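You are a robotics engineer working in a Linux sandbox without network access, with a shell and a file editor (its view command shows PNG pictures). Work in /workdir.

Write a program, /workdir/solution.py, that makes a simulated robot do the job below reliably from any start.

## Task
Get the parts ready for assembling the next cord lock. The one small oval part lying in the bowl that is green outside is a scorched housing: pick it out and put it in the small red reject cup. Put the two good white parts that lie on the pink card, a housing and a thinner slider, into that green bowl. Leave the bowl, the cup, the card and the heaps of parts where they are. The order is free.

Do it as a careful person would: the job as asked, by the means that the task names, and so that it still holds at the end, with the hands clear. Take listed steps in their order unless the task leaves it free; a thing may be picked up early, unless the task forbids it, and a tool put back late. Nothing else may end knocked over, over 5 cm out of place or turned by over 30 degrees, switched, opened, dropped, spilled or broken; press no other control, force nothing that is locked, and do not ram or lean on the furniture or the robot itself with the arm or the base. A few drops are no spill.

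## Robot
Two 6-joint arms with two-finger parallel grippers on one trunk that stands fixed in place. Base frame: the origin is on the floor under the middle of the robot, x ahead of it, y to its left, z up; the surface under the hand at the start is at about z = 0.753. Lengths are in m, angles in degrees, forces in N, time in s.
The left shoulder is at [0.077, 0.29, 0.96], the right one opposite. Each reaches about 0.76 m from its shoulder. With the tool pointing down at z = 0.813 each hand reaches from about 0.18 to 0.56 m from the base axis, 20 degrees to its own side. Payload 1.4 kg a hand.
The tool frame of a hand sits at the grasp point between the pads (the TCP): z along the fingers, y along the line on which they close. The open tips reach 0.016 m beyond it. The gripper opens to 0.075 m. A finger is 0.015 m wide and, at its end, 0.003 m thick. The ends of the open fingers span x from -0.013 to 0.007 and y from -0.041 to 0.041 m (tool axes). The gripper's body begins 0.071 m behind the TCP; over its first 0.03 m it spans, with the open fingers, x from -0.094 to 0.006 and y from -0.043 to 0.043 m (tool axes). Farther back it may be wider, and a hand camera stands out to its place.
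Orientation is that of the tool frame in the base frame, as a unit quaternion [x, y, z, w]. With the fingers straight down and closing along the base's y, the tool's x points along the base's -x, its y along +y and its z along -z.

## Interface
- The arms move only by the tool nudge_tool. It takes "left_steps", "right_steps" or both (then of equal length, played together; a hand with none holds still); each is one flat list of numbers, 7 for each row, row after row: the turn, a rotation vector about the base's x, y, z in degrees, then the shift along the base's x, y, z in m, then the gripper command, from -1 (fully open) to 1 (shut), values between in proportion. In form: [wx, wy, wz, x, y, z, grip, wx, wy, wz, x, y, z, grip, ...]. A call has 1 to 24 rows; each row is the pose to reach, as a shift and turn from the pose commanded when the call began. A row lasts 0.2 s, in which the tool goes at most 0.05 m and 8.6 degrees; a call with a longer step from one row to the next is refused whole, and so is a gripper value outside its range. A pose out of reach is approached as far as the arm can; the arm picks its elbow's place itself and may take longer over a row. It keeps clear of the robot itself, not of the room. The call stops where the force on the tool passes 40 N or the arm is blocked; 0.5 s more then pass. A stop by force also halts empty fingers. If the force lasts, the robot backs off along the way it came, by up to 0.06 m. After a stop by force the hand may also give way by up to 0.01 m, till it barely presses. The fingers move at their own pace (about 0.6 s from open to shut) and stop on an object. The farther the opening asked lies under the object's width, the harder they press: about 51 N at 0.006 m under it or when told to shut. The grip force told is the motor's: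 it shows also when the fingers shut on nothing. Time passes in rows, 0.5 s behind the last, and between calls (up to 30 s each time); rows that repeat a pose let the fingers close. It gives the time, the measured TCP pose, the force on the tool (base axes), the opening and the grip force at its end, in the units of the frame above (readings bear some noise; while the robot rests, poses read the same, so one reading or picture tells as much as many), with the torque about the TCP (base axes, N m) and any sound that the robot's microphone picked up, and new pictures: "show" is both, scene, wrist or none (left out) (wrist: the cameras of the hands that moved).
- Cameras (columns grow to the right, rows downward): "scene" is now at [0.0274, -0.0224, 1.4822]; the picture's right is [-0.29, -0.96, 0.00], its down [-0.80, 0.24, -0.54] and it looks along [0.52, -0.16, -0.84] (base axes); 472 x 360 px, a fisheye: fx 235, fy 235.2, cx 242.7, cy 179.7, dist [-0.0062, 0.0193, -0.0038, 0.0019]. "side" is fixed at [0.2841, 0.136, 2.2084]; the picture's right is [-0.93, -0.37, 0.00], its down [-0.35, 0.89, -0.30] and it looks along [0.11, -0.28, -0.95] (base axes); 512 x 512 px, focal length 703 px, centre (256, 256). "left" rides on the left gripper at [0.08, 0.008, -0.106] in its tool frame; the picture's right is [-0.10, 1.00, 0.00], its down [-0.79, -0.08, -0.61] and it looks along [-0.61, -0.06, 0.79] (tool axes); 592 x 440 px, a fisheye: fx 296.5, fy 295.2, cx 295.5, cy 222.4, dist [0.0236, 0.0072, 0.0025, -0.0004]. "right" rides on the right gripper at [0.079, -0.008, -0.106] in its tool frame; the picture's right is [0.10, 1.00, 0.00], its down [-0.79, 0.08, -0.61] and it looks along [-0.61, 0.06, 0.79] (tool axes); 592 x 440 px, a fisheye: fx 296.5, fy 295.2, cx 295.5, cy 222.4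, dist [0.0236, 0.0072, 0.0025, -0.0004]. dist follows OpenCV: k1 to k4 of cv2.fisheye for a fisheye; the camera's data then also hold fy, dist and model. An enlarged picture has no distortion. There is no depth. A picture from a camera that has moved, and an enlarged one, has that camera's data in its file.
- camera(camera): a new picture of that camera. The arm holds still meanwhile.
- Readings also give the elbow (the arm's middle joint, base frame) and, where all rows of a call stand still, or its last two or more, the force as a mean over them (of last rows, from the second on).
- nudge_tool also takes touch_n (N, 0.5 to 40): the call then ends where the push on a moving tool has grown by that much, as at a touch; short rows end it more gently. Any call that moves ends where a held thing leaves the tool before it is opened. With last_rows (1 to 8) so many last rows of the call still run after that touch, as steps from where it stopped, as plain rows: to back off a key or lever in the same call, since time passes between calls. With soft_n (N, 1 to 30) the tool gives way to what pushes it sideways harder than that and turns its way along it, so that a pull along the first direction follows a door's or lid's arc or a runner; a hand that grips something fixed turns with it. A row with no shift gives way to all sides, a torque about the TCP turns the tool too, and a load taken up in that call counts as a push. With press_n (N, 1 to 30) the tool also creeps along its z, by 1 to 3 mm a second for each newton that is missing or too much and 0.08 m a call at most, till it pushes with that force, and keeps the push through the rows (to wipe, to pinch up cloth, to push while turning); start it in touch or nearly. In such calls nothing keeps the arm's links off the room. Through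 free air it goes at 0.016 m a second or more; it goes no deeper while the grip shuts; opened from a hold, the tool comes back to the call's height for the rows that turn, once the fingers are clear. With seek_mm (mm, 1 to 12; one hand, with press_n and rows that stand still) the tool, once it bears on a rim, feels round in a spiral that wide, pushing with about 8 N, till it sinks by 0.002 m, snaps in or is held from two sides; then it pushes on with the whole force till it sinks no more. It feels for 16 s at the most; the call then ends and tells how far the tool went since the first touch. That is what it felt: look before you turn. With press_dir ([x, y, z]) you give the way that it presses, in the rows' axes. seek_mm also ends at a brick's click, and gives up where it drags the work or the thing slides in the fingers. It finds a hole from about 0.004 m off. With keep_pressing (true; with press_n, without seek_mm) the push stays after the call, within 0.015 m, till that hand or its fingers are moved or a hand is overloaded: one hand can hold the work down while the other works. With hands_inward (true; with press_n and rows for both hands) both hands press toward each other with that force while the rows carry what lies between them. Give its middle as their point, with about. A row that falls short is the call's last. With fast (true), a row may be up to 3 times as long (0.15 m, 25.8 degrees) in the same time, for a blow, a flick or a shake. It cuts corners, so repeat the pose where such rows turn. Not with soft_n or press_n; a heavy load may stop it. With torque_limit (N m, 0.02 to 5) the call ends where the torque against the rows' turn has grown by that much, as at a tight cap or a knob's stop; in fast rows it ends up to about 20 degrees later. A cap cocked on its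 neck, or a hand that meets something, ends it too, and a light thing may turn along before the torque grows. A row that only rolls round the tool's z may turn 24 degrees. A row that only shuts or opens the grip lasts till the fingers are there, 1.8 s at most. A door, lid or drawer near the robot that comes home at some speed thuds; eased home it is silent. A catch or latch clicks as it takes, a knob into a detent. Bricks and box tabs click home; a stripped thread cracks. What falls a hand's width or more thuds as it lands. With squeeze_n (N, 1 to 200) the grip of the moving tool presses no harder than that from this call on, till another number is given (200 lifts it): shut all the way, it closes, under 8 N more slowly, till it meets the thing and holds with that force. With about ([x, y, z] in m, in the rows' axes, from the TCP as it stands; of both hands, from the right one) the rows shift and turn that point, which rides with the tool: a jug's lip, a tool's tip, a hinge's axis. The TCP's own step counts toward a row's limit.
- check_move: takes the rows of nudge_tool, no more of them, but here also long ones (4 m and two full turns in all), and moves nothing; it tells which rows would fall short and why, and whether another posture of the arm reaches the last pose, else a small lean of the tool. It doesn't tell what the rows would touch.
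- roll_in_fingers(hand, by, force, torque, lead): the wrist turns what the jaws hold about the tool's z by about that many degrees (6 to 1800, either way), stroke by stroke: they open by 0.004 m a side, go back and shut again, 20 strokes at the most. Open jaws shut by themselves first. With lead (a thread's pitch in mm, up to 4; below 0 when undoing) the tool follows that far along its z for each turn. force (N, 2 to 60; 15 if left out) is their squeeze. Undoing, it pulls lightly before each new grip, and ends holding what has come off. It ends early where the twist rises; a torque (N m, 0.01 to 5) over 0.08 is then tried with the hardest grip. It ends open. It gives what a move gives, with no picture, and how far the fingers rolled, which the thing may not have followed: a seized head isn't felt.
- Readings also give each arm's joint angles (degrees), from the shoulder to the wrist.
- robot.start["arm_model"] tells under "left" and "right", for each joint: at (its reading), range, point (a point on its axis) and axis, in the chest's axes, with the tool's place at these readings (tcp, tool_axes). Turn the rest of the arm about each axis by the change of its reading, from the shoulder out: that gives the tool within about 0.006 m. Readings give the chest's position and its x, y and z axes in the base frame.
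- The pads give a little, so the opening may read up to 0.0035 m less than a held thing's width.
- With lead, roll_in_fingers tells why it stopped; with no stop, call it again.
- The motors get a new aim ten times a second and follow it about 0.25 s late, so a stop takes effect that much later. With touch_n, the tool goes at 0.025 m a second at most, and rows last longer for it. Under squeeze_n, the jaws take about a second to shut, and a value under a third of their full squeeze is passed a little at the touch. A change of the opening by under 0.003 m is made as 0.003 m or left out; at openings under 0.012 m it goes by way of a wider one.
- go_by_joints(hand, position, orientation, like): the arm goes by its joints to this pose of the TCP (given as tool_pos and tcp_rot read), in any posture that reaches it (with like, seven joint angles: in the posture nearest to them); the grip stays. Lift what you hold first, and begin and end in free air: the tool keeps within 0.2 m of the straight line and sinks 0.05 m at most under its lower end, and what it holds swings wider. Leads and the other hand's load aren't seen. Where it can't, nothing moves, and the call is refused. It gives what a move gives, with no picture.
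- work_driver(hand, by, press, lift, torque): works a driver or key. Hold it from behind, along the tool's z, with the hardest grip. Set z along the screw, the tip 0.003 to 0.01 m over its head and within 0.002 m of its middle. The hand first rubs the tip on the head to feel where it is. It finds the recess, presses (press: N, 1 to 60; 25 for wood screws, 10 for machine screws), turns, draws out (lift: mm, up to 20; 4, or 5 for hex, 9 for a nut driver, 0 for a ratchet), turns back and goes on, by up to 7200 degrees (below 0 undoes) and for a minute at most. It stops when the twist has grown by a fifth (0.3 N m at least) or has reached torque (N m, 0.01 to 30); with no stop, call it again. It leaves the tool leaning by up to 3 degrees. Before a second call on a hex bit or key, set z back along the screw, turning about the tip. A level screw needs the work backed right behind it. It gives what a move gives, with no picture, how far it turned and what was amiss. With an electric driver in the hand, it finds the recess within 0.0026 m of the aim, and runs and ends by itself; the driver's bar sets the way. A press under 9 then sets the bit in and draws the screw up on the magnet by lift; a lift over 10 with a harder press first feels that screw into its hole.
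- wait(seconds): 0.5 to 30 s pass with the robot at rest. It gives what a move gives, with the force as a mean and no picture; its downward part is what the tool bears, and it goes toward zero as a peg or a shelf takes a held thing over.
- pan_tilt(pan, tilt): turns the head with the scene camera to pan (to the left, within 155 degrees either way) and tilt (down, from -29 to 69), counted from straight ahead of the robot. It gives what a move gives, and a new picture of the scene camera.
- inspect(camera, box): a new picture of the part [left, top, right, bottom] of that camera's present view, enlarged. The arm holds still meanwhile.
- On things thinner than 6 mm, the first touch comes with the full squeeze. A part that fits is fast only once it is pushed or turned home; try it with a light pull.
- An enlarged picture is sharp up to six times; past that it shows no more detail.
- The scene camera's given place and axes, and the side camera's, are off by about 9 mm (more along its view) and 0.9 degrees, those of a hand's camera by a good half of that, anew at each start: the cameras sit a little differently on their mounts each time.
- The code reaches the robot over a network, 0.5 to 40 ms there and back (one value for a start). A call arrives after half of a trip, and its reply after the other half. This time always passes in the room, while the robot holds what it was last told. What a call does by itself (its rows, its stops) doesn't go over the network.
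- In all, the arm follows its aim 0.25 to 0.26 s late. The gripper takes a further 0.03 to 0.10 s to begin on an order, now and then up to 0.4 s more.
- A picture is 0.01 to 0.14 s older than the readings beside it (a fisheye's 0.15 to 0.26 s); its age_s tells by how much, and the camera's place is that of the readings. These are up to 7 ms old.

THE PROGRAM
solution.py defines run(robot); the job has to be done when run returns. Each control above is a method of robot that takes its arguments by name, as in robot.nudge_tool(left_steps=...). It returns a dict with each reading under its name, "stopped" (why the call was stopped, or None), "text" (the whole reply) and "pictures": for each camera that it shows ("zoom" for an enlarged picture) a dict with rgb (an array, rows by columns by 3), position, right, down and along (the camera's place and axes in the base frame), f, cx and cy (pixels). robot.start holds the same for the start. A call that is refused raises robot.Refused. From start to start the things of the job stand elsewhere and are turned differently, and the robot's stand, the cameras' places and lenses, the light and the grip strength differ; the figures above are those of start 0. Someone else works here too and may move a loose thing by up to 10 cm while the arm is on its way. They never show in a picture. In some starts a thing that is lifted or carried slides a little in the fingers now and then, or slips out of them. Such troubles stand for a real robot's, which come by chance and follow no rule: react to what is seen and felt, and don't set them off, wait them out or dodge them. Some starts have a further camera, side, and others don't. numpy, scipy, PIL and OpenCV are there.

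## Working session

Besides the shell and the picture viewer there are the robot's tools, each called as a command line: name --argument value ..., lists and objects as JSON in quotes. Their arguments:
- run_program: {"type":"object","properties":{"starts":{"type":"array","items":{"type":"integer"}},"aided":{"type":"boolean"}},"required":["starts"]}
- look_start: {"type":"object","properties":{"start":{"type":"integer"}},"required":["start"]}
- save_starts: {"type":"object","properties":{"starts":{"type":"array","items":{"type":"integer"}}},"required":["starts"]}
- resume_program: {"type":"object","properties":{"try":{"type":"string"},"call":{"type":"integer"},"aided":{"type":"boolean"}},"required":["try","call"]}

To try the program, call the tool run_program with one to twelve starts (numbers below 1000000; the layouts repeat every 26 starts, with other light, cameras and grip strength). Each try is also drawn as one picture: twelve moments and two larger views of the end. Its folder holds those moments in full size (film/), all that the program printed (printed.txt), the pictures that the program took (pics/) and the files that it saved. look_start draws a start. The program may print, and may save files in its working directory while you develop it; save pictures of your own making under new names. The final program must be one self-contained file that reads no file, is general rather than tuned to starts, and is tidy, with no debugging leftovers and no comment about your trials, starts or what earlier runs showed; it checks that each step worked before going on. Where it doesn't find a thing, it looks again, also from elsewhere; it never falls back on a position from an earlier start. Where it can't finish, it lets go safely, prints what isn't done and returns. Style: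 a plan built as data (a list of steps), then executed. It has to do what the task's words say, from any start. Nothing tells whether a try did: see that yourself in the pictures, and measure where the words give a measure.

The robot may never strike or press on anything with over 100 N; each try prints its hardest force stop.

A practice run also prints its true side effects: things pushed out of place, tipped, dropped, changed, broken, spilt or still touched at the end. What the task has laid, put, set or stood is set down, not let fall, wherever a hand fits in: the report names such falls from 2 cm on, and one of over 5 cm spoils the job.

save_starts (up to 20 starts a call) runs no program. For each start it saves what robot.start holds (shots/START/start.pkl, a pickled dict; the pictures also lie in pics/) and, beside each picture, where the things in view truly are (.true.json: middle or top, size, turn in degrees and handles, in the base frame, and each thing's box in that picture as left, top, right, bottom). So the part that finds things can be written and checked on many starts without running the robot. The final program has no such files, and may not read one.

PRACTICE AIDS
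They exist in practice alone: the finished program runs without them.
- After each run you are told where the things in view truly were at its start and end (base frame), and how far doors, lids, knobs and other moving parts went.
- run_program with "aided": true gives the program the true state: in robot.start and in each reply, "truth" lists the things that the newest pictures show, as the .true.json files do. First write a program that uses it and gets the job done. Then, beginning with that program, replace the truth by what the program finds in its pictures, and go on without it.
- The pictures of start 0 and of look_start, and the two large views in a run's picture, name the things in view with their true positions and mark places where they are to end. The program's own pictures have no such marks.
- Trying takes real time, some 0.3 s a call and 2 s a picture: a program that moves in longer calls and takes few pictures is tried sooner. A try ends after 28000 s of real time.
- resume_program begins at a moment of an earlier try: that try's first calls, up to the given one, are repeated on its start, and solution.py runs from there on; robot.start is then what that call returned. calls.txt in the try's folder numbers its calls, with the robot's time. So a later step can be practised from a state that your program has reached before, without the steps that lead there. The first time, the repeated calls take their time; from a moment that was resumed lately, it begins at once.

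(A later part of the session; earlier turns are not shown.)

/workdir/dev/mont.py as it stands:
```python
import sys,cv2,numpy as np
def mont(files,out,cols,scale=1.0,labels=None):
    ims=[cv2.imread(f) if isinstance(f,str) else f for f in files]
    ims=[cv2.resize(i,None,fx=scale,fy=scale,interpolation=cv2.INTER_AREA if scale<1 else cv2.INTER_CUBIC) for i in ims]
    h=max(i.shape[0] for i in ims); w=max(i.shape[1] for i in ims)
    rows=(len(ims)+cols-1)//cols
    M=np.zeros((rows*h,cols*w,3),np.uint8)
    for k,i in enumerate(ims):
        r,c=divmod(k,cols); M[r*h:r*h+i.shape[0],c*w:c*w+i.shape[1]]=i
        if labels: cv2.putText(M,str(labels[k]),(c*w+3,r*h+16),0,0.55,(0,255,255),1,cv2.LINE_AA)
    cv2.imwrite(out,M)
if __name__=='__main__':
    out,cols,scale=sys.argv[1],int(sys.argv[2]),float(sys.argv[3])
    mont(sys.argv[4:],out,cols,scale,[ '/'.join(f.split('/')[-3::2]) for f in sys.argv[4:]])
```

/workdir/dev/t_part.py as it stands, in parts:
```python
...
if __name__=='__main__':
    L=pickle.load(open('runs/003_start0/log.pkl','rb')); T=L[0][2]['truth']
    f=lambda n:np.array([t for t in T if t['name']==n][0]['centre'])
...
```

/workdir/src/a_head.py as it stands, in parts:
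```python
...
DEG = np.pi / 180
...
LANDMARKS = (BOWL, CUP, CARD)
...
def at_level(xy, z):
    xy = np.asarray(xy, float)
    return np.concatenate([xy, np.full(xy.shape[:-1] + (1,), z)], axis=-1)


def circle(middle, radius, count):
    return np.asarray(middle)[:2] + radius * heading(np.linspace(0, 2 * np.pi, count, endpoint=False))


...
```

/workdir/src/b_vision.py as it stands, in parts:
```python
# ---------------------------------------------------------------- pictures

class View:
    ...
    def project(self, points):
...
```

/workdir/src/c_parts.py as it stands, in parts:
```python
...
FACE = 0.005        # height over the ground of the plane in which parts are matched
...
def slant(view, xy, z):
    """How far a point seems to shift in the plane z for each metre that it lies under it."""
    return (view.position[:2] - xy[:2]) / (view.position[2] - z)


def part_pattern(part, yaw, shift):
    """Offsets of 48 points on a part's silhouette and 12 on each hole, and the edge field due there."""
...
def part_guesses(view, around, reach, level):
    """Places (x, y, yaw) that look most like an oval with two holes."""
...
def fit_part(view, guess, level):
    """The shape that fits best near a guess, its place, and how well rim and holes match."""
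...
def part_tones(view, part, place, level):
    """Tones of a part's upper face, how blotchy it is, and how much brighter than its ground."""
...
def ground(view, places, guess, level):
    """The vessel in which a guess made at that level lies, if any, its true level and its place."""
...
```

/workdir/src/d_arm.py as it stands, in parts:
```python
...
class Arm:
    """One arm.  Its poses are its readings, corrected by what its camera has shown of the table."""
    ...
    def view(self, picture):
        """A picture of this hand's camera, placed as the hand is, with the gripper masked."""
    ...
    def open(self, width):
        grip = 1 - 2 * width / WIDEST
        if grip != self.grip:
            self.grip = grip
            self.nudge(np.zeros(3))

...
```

run_program --starts '[0]' --aided true

```text
start 0: the program ran to its end; ended at 880 s after 588 calls; force stops 0; side effects: none; picture: runs/007_start0/film.png
truly, at the start (base frame, m): scorched cord lock housing middle [0.43, 0.05, 0.761], turned 90.0 degrees; reject cup middle [0.309, -0.125, 0.768], turned 66.0 degrees; cord lock housing middle [0.53, -0.06, 0.754], turned 90.0 degrees; weighing bowl middle [0.43, 0.05, 0.775], turned 90.0 degrees; cord lock slider middle [0.531, -0.1, 0.753], turned 90.0 degrees; cord lock housing middle [0.77, -0.613, 0.768], turned 10.0 degrees; cord lock housing middle [0.745, -0.606, 0.766], turned -152.0 degrees; cord lock housing middle [0.759, -0.588, 0.769], turned 123.0 degrees; cord lock housing middle [0.783, -0.588, 0.767], turned 174.0 degrees; cord lock housing middle [0.742, -0.579, 0.765], turned 139.0 degrees; cord lock housing middle [0.712, -0.606, 0.759], turned -32.0 degrees; cord lock housing middle [0.764, -0.565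, 0.77], turned 23.0 degrees; cord lock housing middle [0.752, -0.536, 0.757], turned -139.0 degrees; cord lock housing middle [0.742, -0.557, 0.76], turned 6.0 degrees; cord lock housing middle [0.725, -0.614, 0.768], turned 114.0 degrees; cord lock housing middle [0.759, -0.532, 0.763], turned -93.0 degrees
truly, at the end (base frame, m): scorched cord lock housing middle [0.3, -0.129, 0.761], turned 2.0 degrees; reject cup middle [0.309, -0.124, 0.768], turned 66.0 degrees; cord lock housing middle [0.524, -0.061, 0.754], turned 87.0 degrees; weighing bowl middle [0.43, 0.05, 0.775], turned 90.0 degrees; cord lock slider middle [0.521, -0.101, 0.753], turned 89.0 degrees; cord lock housing middle [0.77, -0.613, 0.768], turned 10.0 degrees; cord lock housing middle [0.745, -0.606, 0.766], turned -152.0 degrees; cord lock housing middle [0.759, -0.588, 0.769], turned 123.0 degrees; cord lock housing middle [0.783, -0.588, 0.767], turned 174.0 degrees; cord lock housing middle [0.742, -0.579, 0.765], turned 139.0 degrees; cord lock housing middle [0.712, -0.606, 0.759], turned -32.0 degrees; cord lock housing middle [0.764, -0.565, 0.77], turned 23.0 degrees; cord lock housing middle [0.752, -0.536, 0.757], turned -139.0 degrees; cord lock housing middle [0.742, -0.557, 0.76], turned 6.0 degrees; cord lock housing middle [0.725, -0.614, 0.768], turned 114.0 degrees; cord lock housing middle [0.759, -0.532, 0.763], turned -93.0 degrees
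Trying again: the good housing isn't seen where it lay.
Trying again: the good housing isn't seen where it lay.
Trying again: the good housing isn't seen where it lay.
Trying again: the good housing isn't seen where it lay.
Trying again: the good housing isn't seen where it lay.
Trying again: the good housing isn't seen where it lay.
Trying again: the good housing isn't seen where it lay.
Trying again: the good housing isn't seen where it lay.
Trying again: the good housing isn't seen where it lay.
Trying again: the good housing isn't seen where it lay.
Trying again: the good housing isn't seen where it lay.
Trying again: the good housing isn't seen where it lay.
Trying again: the good housing isn't seen where it lay.
Trying again: the good housing isn't seen where it lay.
Trying again: the slider isn't seen where it lay.
Trying again: the slider isn't seen where it lay.
Trying again: the slider isn't seen where it lay.
Trying again: the slider isn't seen where it lay.
Trying again: the slider isn't seen where it lay.
Trying again: the slider isn't seen where it lay.
Trying again: the slider isn't seen where it lay.
Trying again: the slider isn't seen where it lay.
Trying again: the slider isn't seen where it lay.
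Trying again: the slider isn't seen where it lay.
Trying again: the slider isn't seen where it lay.
Trying again: the slider isn't seen where it lay.
Trying again: the slider isn't seen where it lay.
Trying again: the slider isn't seen where it lay.
Not done: put the good housing in the green bowl (too many tries); put the slider in the green bowl (too many tries)
robot s 880, calls 589, real s 1077
```

```bash
cd /workdir && head -150 runs/007_start0/notes.txt | cut -c1-190
```

```text
  1   2.6   travel right [ 250. -420. 1026.] miss [0.5 3.3 4. ] [-27.6  -0.6   0.   95.7  85.4  90.5 -27.3]
  2   5.4   travel left [ 250.  420. 1026.] miss [-3.5 -1.   0. ] [-26.8  -0.6   0.   94.8  85.7  90.4 -26.6]
  4   6.5 overlook card[533.1 -89.4] bowl[431.6  59.1]  cup[ 313.7 -116.3]
  4   6.5 -- locate
  4   6.5 -- visit
  7  13.6    nudge [ 2.3  0.1 -9.6] got [ 2.9  1.7 -8.5] tw [-0.6  0.6 -0.5] tip z 125.9 F [-4.7 -4.1  0.5] op 75.0
  7  13.6   travel right [414.2  42.2 891.8] miss [-0.6 -1.6 -1.1] [44.  58.6  0.  36.1 75.  89.8  0. ]
  8  13.6 look right tilt [2.2 2.6] rise -0.7 bowl[437.4  56.5] card[548.7 -84.8]
  9  13.6 parts [437.4  56.5] 0.035 | scorched@[437.1  56.3] 96 bowl 1.17
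  9  13.6 -- pick_up
  9  13.6 GRASP right yaw 96 lean 15 op 30 off [0. 0.] cost 0.6
 10  16.1    nudge [0. 0. 0.] got [ 0.7  0.4 -1.9] tw [0. 0. 0.] tip z 122.4 F [-3.7 -4.6 -0.1] op 32.5
 12  18.7    nudge [ 1.2  1.1 12.6] got [ 2.5  1.8 14.8] tw [ 0.5 -1.3  0. ] tip z 82.1 F [ 4.8  4.7 -0.1] op 32.5
 12  18.7   travel right [430.3  49.9 847. ] miss [-1.3 -0.7 -2.2] [44.4 55.   0.  53.  56.2 93.5  0.4]
 13  18.7 calibrate right True [1.9 2.2 0.1]
 14  20.0    nudge [0. 0. 0.] got [ 0.2 -0.1  0.1] tw [0. 0. 0.] tip z 82.1 F [ 3.1  2.  -0.1] op 29.4
 16  23.9    nudge [ 0.3 -2.3 -9.6] got [ 0.2 -1.9 -9.4] tw [-0.9  0.4  0.3] tip z 80.1 F [-3.7 -3.5  0. ] op 29.4
 16  23.9   travel right [437.4  53.8 847. ] miss [ 0.1 -0.4 -0.2] [ 44.2  61.2   0.   41.4  67.8  81.3 -51.5]
 17  23.9 look right tilt [1.6 2.8] rise -1.5 bowl[434.9  58.7]
 18  23.9 parts [437.1  56.3] 0.05 | scorched@[435.   58.4] 95 bowl 1.13
 18  23.9 GRASP right yaw 95 lean 15 op 30 off [0. 0.] cost 0.6
 18  23.9   travel right [435.2  55.9 847. ] miss [-2.1  1.7  0.6] [ 44.2  61.2   0.   41.4  67.8  81.3 -51.5]
 19  26.6    nudge [ -2.1   1.7 -55.4] got [ -0.2   2.4 -53.7] tw [ 0.4 -0.4 -1.3] tip z 25.7 F [0.1 0.  0.9] op 29.4
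 20  26.6 parts [435.   58.4] 0.015 | scorched@[434.2  59.3] 97 bowl 1.02
 21  28.5    nudge [-2.7  0.1 -6. ] got [-2.6 -0.2 -4.5] tw [-0.2 -0.  -0.4] tip z 21.2 F [1.3 0.5 1.5] op 29.4
 22  29.8    nudge [-0.1  0.3 -6. ] got [-0.1 -0.6 -7.8] tw [-0.  -0.1 -0.3] tip z 13.4 F [ 0.5 -0.6  0. ] op 29.4
 23  31.1    nudge [ 0.   0.9 -6. ] got [-0.4 -0.1 -3.5] tw [-0.2  0.   0.2] tip z 9.9 F [-2.4 -3.7  2.5] op 29.4
 24  32.5    nudge [ 0.  0. -6.] got [-0.1  0.  -0.3] tw [ 0. -0.  0.] tip z 9.6 F [-5.4 -5.5  3.3] op 29.4
 25  33.8    nudge [ 0.  0. -6.] got [ 0.   0.1 -0.2] tw [ 0. -0.  0.] tip z 9.4 F [-2.  -2.4  5.7] op 29.4
 25  33.8 TOUCH miss [ 0.5  0.9 -1.4] [ 0.1 -0.   0.2]
 26  33.8 parts [434.2  59.3] 0.012 | scorched@[433.9  58.9] 95 bowl 1.04
 27  36.2    nudge [0. 0. 0.] got [-0.6  0.9  0.1] tw [0. 0. 0.] tip z 8.1 F [-1.3 -1.4  5.1] op 16.0
 27  36.2 SHUT 16.0 19.1
 28  38.5    nudge [ 0.   0.  77.9] got [-2.7 -3.3 46.8] tw [0. 0. 0.] tip z 54.6 F [ 0.7 -0.3 -1. ] op 16.0
 29  40.1    nudge [ 0.   0.  31.4] got [ 2.1  1.5 34.9] tw [0. 0. 0.] tip z 89.6 F [ 2.3  2.  -0.6] op 16.0
 29  40.1 -- put_in
 30  43.5   travel right [ 307.8 -120.5  846.8] miss [ 1.7 -2.  -4.4] [ 38.4  13.2   0.  118.8  36.9  94.    1.5]
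 31  43.5 look right tilt [2.9 2.1] rise 1.2 bowl[421.1  59.6]  cup[ 316.1 -123.1] card[530.9 -81.7]
 32  43.5 parts [ 316.1 -123.1] 0.028 | earlier @[ 329.  -125.7] 79  cup 1.13
 33  46.8   travel right [ 304.  -124.   846.8] miss [-2.7 -1.8 -5.1] [ 36.3  13.2   0.  119.3  37.9  98.8  30.6]
 34  46.8 look right tilt [3.1 1.5] rise 2.3 bowl[419.4  58.3]  cup[ 314.9 -125.7]
 35  48.9    nudge [ -3.9  -4.5 -41.7] got [ -4.5  -5.9 -40.9] tw [-0.9  1.5 -0.1] tip z 45.2 F [-1.1  1.4  2. ] op 16.0
 36  50.2    nudge [  0.6   1.4 -22.3] got [  1.1   1.5 -21.9] tw [0.2 0.1 0.2] tip z 23.3 F [-0.5  0.6  1.4] op 16.0
 36  50.2 RELEASE right yaw 5 lean 10 op 24 off [-10.   -0.8] cost 0.6
 37  51.6    nudge [-0.5 -0.1 -6. ] got [ 0.2  0.4 -6. ] tw [ 0.2 -0.   0.2] tip z 17.4 F [-0.9  0.2  1.6] op 16.0
 38  52.9    nudge [-0.7 -0.5 -6. ] got [-1.2 -1.  -5. ] tw [-0.   0.1  0. ] tip z 12.4 F [-0.7  0.8  1.9] op 16.0
 39  54.3    nudge [ 0.5  0.5 -6. ] got [-0.3  0.  -1. ] tw [-0.   0.1  0. ] tip z 11.4 F [-1.4  0.3  6.3] op 16.0
 40  55.6    nudge [ 0.  0. -6.] got [ 0.2  0.  -0.7] tw [-0. -0.  0.] tip z 10.7 F [-2.9 -1.6 11.7] op 16.0
 40  55.6 TOUCH miss [ 0.6  0.5 -3.7] [-0. -0.  0.]
 41  56.9    nudge [0. 0. 0.] got [ 0.2 -0.3 -0.5] tw [0. 0. 0.] tip z 10.1 F [-3.3 -2.2 11.3] op 24.0
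 42  59.3    nudge [ 0.   0.  75.9] got [-4.1 -3.4 57.7] tw [0. 0. 0.] tip z 67.7 F [-0.4  0.  -1.8] op 24.0
 43  60.6    nudge [ 0.   0.  18.3] got [ 1.4  0.9 17.9] tw [0. 0. 0.] tip z 85.6 F [ 0.7 -0.1 -1.4] op 24.0
 43  60.6 -- locate
 43  60.6 -- visit
 44  62.9   travel right [ 314.9 -125.7  891. ] miss [-0.7 -0.  -5.5] [ 35.7  20.2   0.  100.5  59.1  93.2   2.2]
 45  62.9 look right tilt [2.7 1.4] rise 0.7  cup[ 313.4 -123.4] card[528.3 -78.9]
 46  62.9 parts [ 313.4 -123.4] 0.035 | earlier @[ 326.4 -125.3] 81  cup 1.17 | scorched@[ 304.9 -128.6] 7  cup 1.08
 46  62.9 -- locate
 46  62.9 -- visit
 47  66.2   travel right [506.4 -89.2 891.8] miss [ 1.2 -1.6 -4. ] [26.4 58.1  0.  36.6 74.9 92.8  0.4]
 48  66.2 look right tilt [3.2 1.7] rise 0.4 bowl[423.   46.2] card[534.4 -95.8]
 49  66.2 parts [534.4 -95.8] 0.06 | good hou@[531.4 -55.2] 94 - 1.55 | slider@[535.5 -95. ] 95 - 1.54
 49  66.2 -- pick_up
 49  66.2 GRASP right yaw 88 lean 20 op 30 off [0. 0.] cost 1.4
 50  69.6    nudge [0. 0. 0.] got [0.  0.1 0. ] tw [0. 0. 0.] tip z 128.4 F [-6.6 -2.8 -0.8] op 30.1
 51  72.8   travel right [531.3 -58.  847.1] miss [-2.6  2.3 -0.2] [ 26.7  64.9   0.   34.4  70.8  76.8 -60.1]
 52  72.8 look right tilt [2.2 2.3] rise -0.1 bowl[425.3  49.1] card[537.2 -91.2]
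 53  72.8 parts [531.4 -55.2] 0.05 | good hou@[533.4 -50.8] 96 - 1.49 | slider@[537.7 -90.6] 97 - 1.26
 53  72.8 GRASP right yaw 90 lean 20 op 30 off [0. 0.] cost 1.4
 54  75.3    nudge [-0.5  6.6  0.2] got [-1.   4.7 -6.7] tw [ 1.6 -0.3  2. ] tip z 73.0 F [-5.2 -2.9 -0.2] op 30.1
 54  75.3   travel right [533.4 -53.7 847.1] miss [0.5 1.9 6.9] [ 26.9  64.7   0.   36.4  69.   75.5 -61.7]
 55  77.1    nudge [  0.5   1.9 -56.1] got [  4.1   4.3 -44.3] tw [ 0.4 -0.3  0.1] tip z 28.6 F [-2.1 -1.   1.9] op 30.1
 56  78.2    nudge [ -3.6  -2.4 -11.8] got [ -5.3  -2.8 -16. ] tw [-0.5  0.6  0.1] tip z 12.8 F [-3.3 -1.3  0.8] op 30.1
 57  78.2 parts [533.4 -50.8] 0.015 | good hou@[533.6 -50.3] 97 - 1.23
 58  80.1    nudge [ 1.9  0.9 -6. ] got [-0.4 -0.3 -7.4] tw [-0.  0. -0.] tip z 5.2 F [-6.9 -3.8  0.5] op 30.1
 59  81.5    nudge [ 2.3  1.2 -6. ] got [ 1.3  0.7 -1.5] tw [ 0.1 -0.5 -0.1] tip z 3.7 F [-6.3 -3.6  1.5] op 30.1
 60  82.8    nudge [ 0.  0. -6.] got [-0.1  0.2 -0.2] tw [ 0. -0. -0.] tip z 3.5 F [-3.9 -2.   3.8] op 29.9
 60  82.8 TOUCH miss [ 1.1  0.3 -2.7] [ 0.1 -0.4  0. ]
 61  82.8 parts [533.6 -50.3] 0.012 | 
 61  82.8 !! pick_up the good housing isn't seen where it lay
 61  82.8 -- recover
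 62  85.8    nudge [ 0.  0. 85.] got [-2.  -1.3 57.3] tw [0. 0. 0.] tip z 57.9 F [ 1.2  0.7 -2.4] op 30.1
 63  87.3    nudge [ 0.   0.  28.1] got [ 6.5  2.4 50. ] tw [0. 0. 0.] tip z 108.1 F [-3.8 -3.   1.5] op 30.1
 63  87.3 -- locate
 65  91.9    nudge [ 3.6 -0.  15.3] got [ 2.3  0.  13.9] tw [-0.5 -1.6 -0.6] tip z 138.6 F [-0.1 -1.2 -1.3] op 30.1
 65  91.9   travel right [498.2 -69.  907. ] miss [ 1.3 -0.   1.4] [28.9 49.   0.  50.6 64.6 93.2  0.4]
 66  91.9 look right tilt [3.6 2. ] rise -0.1 bowl[424.6  49.3] card[535.4 -93.1]
 67  91.9 parts [533.6 -50.3] 0.06 | good hou@[532.6 -52.3] 94 - 1.59 | slider@[536.5 -92.2] 95 - 1.56
 67  91.9 -- pick_up
 67  91.9 GRASP right yaw 88 lean 20 op 30 off [0. 0.] cost 1.6
 69  98.2    nudge [ -0.4  -2.6 -12.8] got [ -2.1  -2.  -13.3] tw [-0.9  0.5  0.3] tip z 79.4 F [-4.8 -1.8  0. ] op 30.1
 69  98.2   travel right [532.5 -55.1 847.1] miss [ 1.7 -0.6  0.5] [ 27.3  65.1   0.   34.1  71.   76.3 -60.3]
 70  98.2 look right tilt [2.2 2.4] rise 0.3 bowl[427.5  47.9] card[538.8 -92.9]
 71  98.2 parts [532.6 -52.3] 0.05 | good hou@[535.3 -52.7] 95 - 1.49 | slider@[539.4 -92.5] 96 - 1.28
 71  98.2 GRASP right yaw 89 lean 20 op 30 off [0. 0.] cost 1.5
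 71  98.2   travel right [535.3 -55.5 847.1] miss [ 4.5 -1.   0.1] [ 27.3  65.1   0.   34.1  71.   76.3 -60.3]
 72 101.4    nudge [  4.5  -1.  -62.9] got [  8.9   0.6 -58.3] tw [ 1.1 -0.6  0.6] tip z 21.3 F [-0.1  0.   0.9] op 30.1
 73 102.6    nudge [-4.4 -1.6 -4.6] got [ -7.5  -3.1 -14.4] tw [0.4 0.8 0.5] tip z 7.0 F [-0.2  1.8  0.4] op 30.1
 74 103.7    nudge [3.1 1.5 9.8] got [2.6 0.9 7.9] tw [-0.  -0.8 -0.2] tip z 15.0 F [ 0.9  0.3 -0.6] op 30.1
 75 103.7 parts [535.3 -52.7] 0.015 | good hou@[534.8 -51.1] 96 - 1.27
 76 105.6    nudge [-0.1  2.1 -6. ] got [ 2.3  2.2 -2.4] tw [-0.1 -0.4 -0.2] tip z 12.6 F [ 2.4  1.2 -0.5] op 30.1
 77 106.9    nudge [-0. -0. -6.] got [-0.4 -0.7 -4.6] tw [-0.  0. -0.] tip z 8.0 F [2.2 1.4 0.3] op 30.1
 78 108.3    nudge [-2.   0.6 -6. ] got [-0.8  0.5 -3.8] tw [-0.3  0.4 -0.1] tip z 4.1 F [-2.  -1.5  0.6] op 30.1
 79 109.6    nudge [-1.2  0.1 -6. ] got [-0.5  0.8 -0.3] tw [-0.3  0.5 -0. ] tip z 3.9 F [-6.3 -4.5  1.6] op 30.1
 80 111.0    nudge [-0. -0. -6.] got [ 0.1 -0.2 -0.3] tw [-0.  0.  0.] tip z 3.6 F [-4.9 -2.5  3.3] op 30.1
 80 111.0 TOUCH miss [-0.8 -0.5 -2.7] [-0.2  0.3  0.2]
 81 111.0 parts [534.8 -51.1] 0.012 | 
 81 111.0 !! pick_up the good housing isn't seen where it lay
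 81 111.0 -- recover
 82 113.9    nudge [ 0.  0. 85.] got [-4.6 -2.5 58.9] tw [0. 0. 0.] tip z 59.4 F [ 0.8 -0.2 -1.6] op 30.1
 83 115.5    nudge [ 0.   0.  26.6] got [ 4.7 -0.3 40.9] tw [0. 0. 0.] tip z 100.8 F [-2.1 -0.9  1.3] op 30.1
 83 115.5 -- locate
 85 119.9    nudge [ 2.9  0.9 11.4] got [2.2 0.8 8.2] tw [ 0.4 -1.6 -0.3] tip z 136.8 F [ 0.3 -0.8 -2.8] op 30.1
 85 119.9   travel right [499.3 -69.7 907. ] miss [0.7 0.1 3.2] [28.7 49.7  0.  49.9 64.7 93.2  0.3]
 86 119.9 look right tilt [3.5 2.1] rise -0.6 bowl[424.2  49.3] card[535.1 -92.9]
 87 119.9 parts [534.8 -51.1] 0.06 | slider@[536.1 -92.2] 95 - 1.57 | good hou@[532.2 -52.3] 93 - 1.53
 87 119.9 -- pick_up
 87 119.9 GRASP right yaw 87 lean 20 op 30 off [0. 0.] cost 1.5
 89 126.3    nudge [ -0.2  -2.3 -15.5] got [ -0.4  -1.3 -13.4] tw [-1.5  0.5  0.7] tip z 82.0 F [-3.6 -1.5  1.8] op 30.1
 89 126.3   travel right [532.1 -55.1 847.1] miss [ 0.2 -1.  -2.1] [ 27.2  65.2   0.   33.3  71.3  76.1 -59.6]
 90 126.3 look right tilt [2.2 2.5] rise 0.1 bowl[427.7  47.7] card[538.9 -93.4]
 91 126.3 parts [532.2 -52.3] 0.05 | good hou@[535.4 -53. ] 95 - 1.50 | slider@[539.4 -92.8] 97 - 1.26
 91 126.3 GRASP right yaw 89 lean 20 op 30 off [0. 0.] cost 1.4
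 91 126.3   travel right [535.3 -55.9 847.1] miss [ 3.4 -1.8 -2.8] [ 27.2  65.2   0.   33.3  71.3  76.1 -59.6]
 92 129.5    nudge [  3.4  -1.8 -65.8] got [  5.6   0.3 -65.1] tw [ 0.7 -0.6  1.2] tip z 17.6 F [-0.8  0.2  1.8] op 30.1
 93 130.7    nudge [-2.2 -2.1 -0.7] got [ -5.7  -5.1 -13.2] tw [ 0.5  0.4 -0. ] tip z 4.3 F [2.3 0.9 0.5] op 30.1
 94 131.8    nudge [ 3.5  3.  12.5] got [3.  2.  9.7] tw [ 0.7 -0.7 -0. ] tip z 14.1 F [-0.2  0.9 -1.2] op 30.1
 95 131.8 parts [535.4 -53. ] 0.015 | good hou@[535.3 -51.4] 96 - 1.25
 96 133.6    nudge [ 0.4  2.6 -6. ] got [ 2.7  2.9 -0.7] tw [ 0.1 -0.3  0. ] tip z 13.3 F [3.  1.4 0.1] op 30.1
 97 135.0    nudge [-0. -0. -6.] got [ 0.8  0.4 -2.4] tw [-0.  0. -0.] tip z 10.9 F [ 1.4  0.3 -0.2] op 30.1
 98 136.3    nudge [-0. -0. -6.] got [ 0.7  0.2 -3.3] tw [-0.  0.  0.] tip z 7.5 F [0.6 0.  1.1] op 30.1
 99 137.7    nudge [-3.8 -0.9 -6. ] got [-3.6 -1.2 -4. ] tw [-0.4  1.1  0. ] tip z 3.7 F [-3.  -2.4  2.6] op 30.1
100 139.0    nudge [-0.  0. -6.] got [ 0.  -0.2 -0.1] tw [-0.  0.  0.] tip z 3.6 F [0.4 1.1 3.3] op 30.1
101 140.3    nudge [-0.  0. -6.] got [ 0.   0.1 -0.3] tw [-0.  0.  0.] tip z 3.3 F [1.4 0.9 5.2] op 30.1
101 140.3 TOUCH miss [-0.2  0.4 -2.4] [-0.2  0.2  0. ]
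102 140.3 parts [535.3 -51.4] 0.012 | 
102 140.3 !! pick_up the good housing isn't seen where it lay
102 140.3 -- recover
103 143.3    nudge [ 0.  0. 85.] got [-4.1 -1.9 55.3] tw [0. 0. 0.] tip z 55.9 F [ 0.6  0.5 -1.9] op 30.1
104 144.8    nudge [ 0.   0.  30.1] got [ 3.3  1.6 39.5] tw [0. 0. 0.] tip z 95.8 F [4.8 1.9 0.5] op 30.1
104 144.8 -- locate
105 148.0   travel right [499.8 -70.  907. ] miss [2.  1.8 4.1] [28.5 49.4  0.  50.6 64.6 92.8 -0.2]
106 148.0 look right tilt [3.5 2.1] rise -0.1 bowl[423.9  49.3] card[534.7 -93. ]
107 148.0 parts [535.3 -51.4] 0.06 | slider@[535.7 -92.3] 95 - 1.57 | good hou@[531.8 -52.5] 94 - 1.57
107 148.0 -- pick_up
107 148.0 GRASP right yaw 88 lean 20 op 30 off [0. 0.] cost 1.4
109 154.0    nudge [  0.1  -1.  -10.8] got [ 0.6 -0.1 -9.2] tw [-0.7  0.2  0.9] tip z 81.6 F [-6.4 -2.1 -0.2] op 30.1
109 154.0   travel right [531.7 -55.3 847.1] miss [-0.5 -0.9 -1.6] [ 27.2  64.7   0.   34.3  70.6  76.3 -60.1]
110 154.0 look right tilt [2.2 2.4] rise 0.1 bowl[427.6  47.8] card[538.8 -93.1]
111 154.0 parts [531.8 -52.5] 0.05 | good hou@[535.3 -52.7] 95 - 1.49 | slider@[539.4 -92.5] 97 - 1.27
```

```bash
cd /workdir && cat > dev/rl.py <<'E'
"""replay helpers"""
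import sys,pickle,glob,time; sys.path.insert(0,'/workdir/dev')
exec('\n\n'.join(open(f).read() for f in sorted(glob.glob('/workdir/src/*.py'))))
from mont import mont
np.set_printoptions(precision=2,suppress=True,linewidth=200)
def fat(r):
    r=dict(r)
    if r.get('pictures'): r['pictures']={k:{**p,'rgb':cv2.imdecode(p['rgb'],1)} for k,p in r['pictures'].items()}
    return r
def load(d):
    if not d.startswith('runs'): d=glob.glob('/workdir/runs/'+d.replace('_','_start'))[0]
    return pickle.load(open(d+'/log.pkl','rb'))
class Rb: pass
def arm_at(L,i):
    s=L[i][3]; r=Rb(); r.start=fat(L[0][2]); a=Arm(r,s['side']); a.tilt,a.rise,a.mount,a.reply,a.calibrated,a.levelled=s['tilt'],s['rise'],s['mount'],s['reply'],s['cal'],s['lev']
    return a
def places_at(L,i): return {t:L[i][3]['places'][t.name] for t in LANDMARKS if t.name in L[i][3]['places']}
def view_at(L,i):
    pic=list(fat(L[i][2])['pictures'].values())[0]; v=arm_at(L,i).view(pic); v.cloth=L[i][3]['cloth']; return v
def img(L,i,mask=True):
    v=view_at(L,i); im=list(fat(L[i][2])['pictures'].values())[0]['rgb'][...,::-1].copy()
    if mask: im[cv2.Canny(v.clear*255,50,100)>0]=(0,255,0)
    return im,v
def explain(L,i,draw=True):
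    im,v=img(L,i); xy,reach,level=L[i][3]['near']; P=places_at(L,i)
    for g in part_guesses(v,xy,reach,level):
        ves,fl,g=ground(v,P,g,level); part,pl,rim,hole=fit_part(v,g,fl); tone,blot,con=part_tones(v,part,pl,fl)
        print(i,f'{part.name[-7:]} {np.round(pl[:2]*1000,1)} {pl[2]/DEG%180:.0f} r{rim:.2f} h{hole:.2f} {tone} b{blot:.2f} c{con:.2f}',ves and ves.name)
        if rim+hole>0.6:
            off,_=part_pattern(part,pl[2],slant(v,pl,fl+FACE))
            for p in v.project(at_level(off+pl[:2],fl+FACE)): cv2.circle(im,tuple(np.round(p).astype(int)),1,(0,0,255),-1)
    return im
if __name__=='__main__':
    L=load(sys.argv[1]); idx=[int(a) for a in sys.argv[2:]]
    mont([explain(L,i) if 'near' in L[i][3] else img(L,i)[0] for i in idx],'/workdir/dev/m1.png',3,0.9,idx)
E
python dev/rl.py 007_0 13 26 57 61 46 52
```

```text
26 housing [433.9  58.9] 95 r0.32 h0.72 [-0.11 -0.18  0.17] b0.98 c0.19 green bowl
26 housing [433.2  48. ] 85 r0.21 h0.53 [-0.1  -0.2   0.26] b0.58 c0.29 green bowl
57 housing [533.6 -50.3] 97 r0.57 h0.66 [-0.08 -0.22  1.19] b0.21 c0.37 None
57 housing [536.2 -61.2] 113 r0.14 h0.39 [-0.08 -0.12  0.8 ] b1.12 c0.01 None
57 housing [529.  -41.6] 150 r0.13 h0.16 [-0.07 -0.16  1.03] b0.34 c0.22 None
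61 slider [533.4 -48.9] 92 r0.58 h0.15 [-0.07 -0.21  1.15] b0.22 c0.47 None
61 housing [536.5 -64.4] 113 r0.16 h0.42 [-0.07 -0.11  0.59] b1.23 c-0.05 None
46 slider [ 326.4 -125.3] 81 r0.42 h0.75 [-0.11 -0.14  0.35] b0.18 c-0.03 red cup
46 housing [ 304.9 -128.6] 7 r0.47 h0.62 [-0.07 -0.15  0.28] b0.67 c0.07 red cup
46 slider [ 317.  -150.2] 16 r0.25 h0.26 [-0.04 -0.23  0.5 ] b0.07 c0.30 red cup
46 housing [302.7 -93.6] 32 r0.16 h0.33 [-0.02 -0.24  0.2 ] b0.32 c0.01 red cup
```

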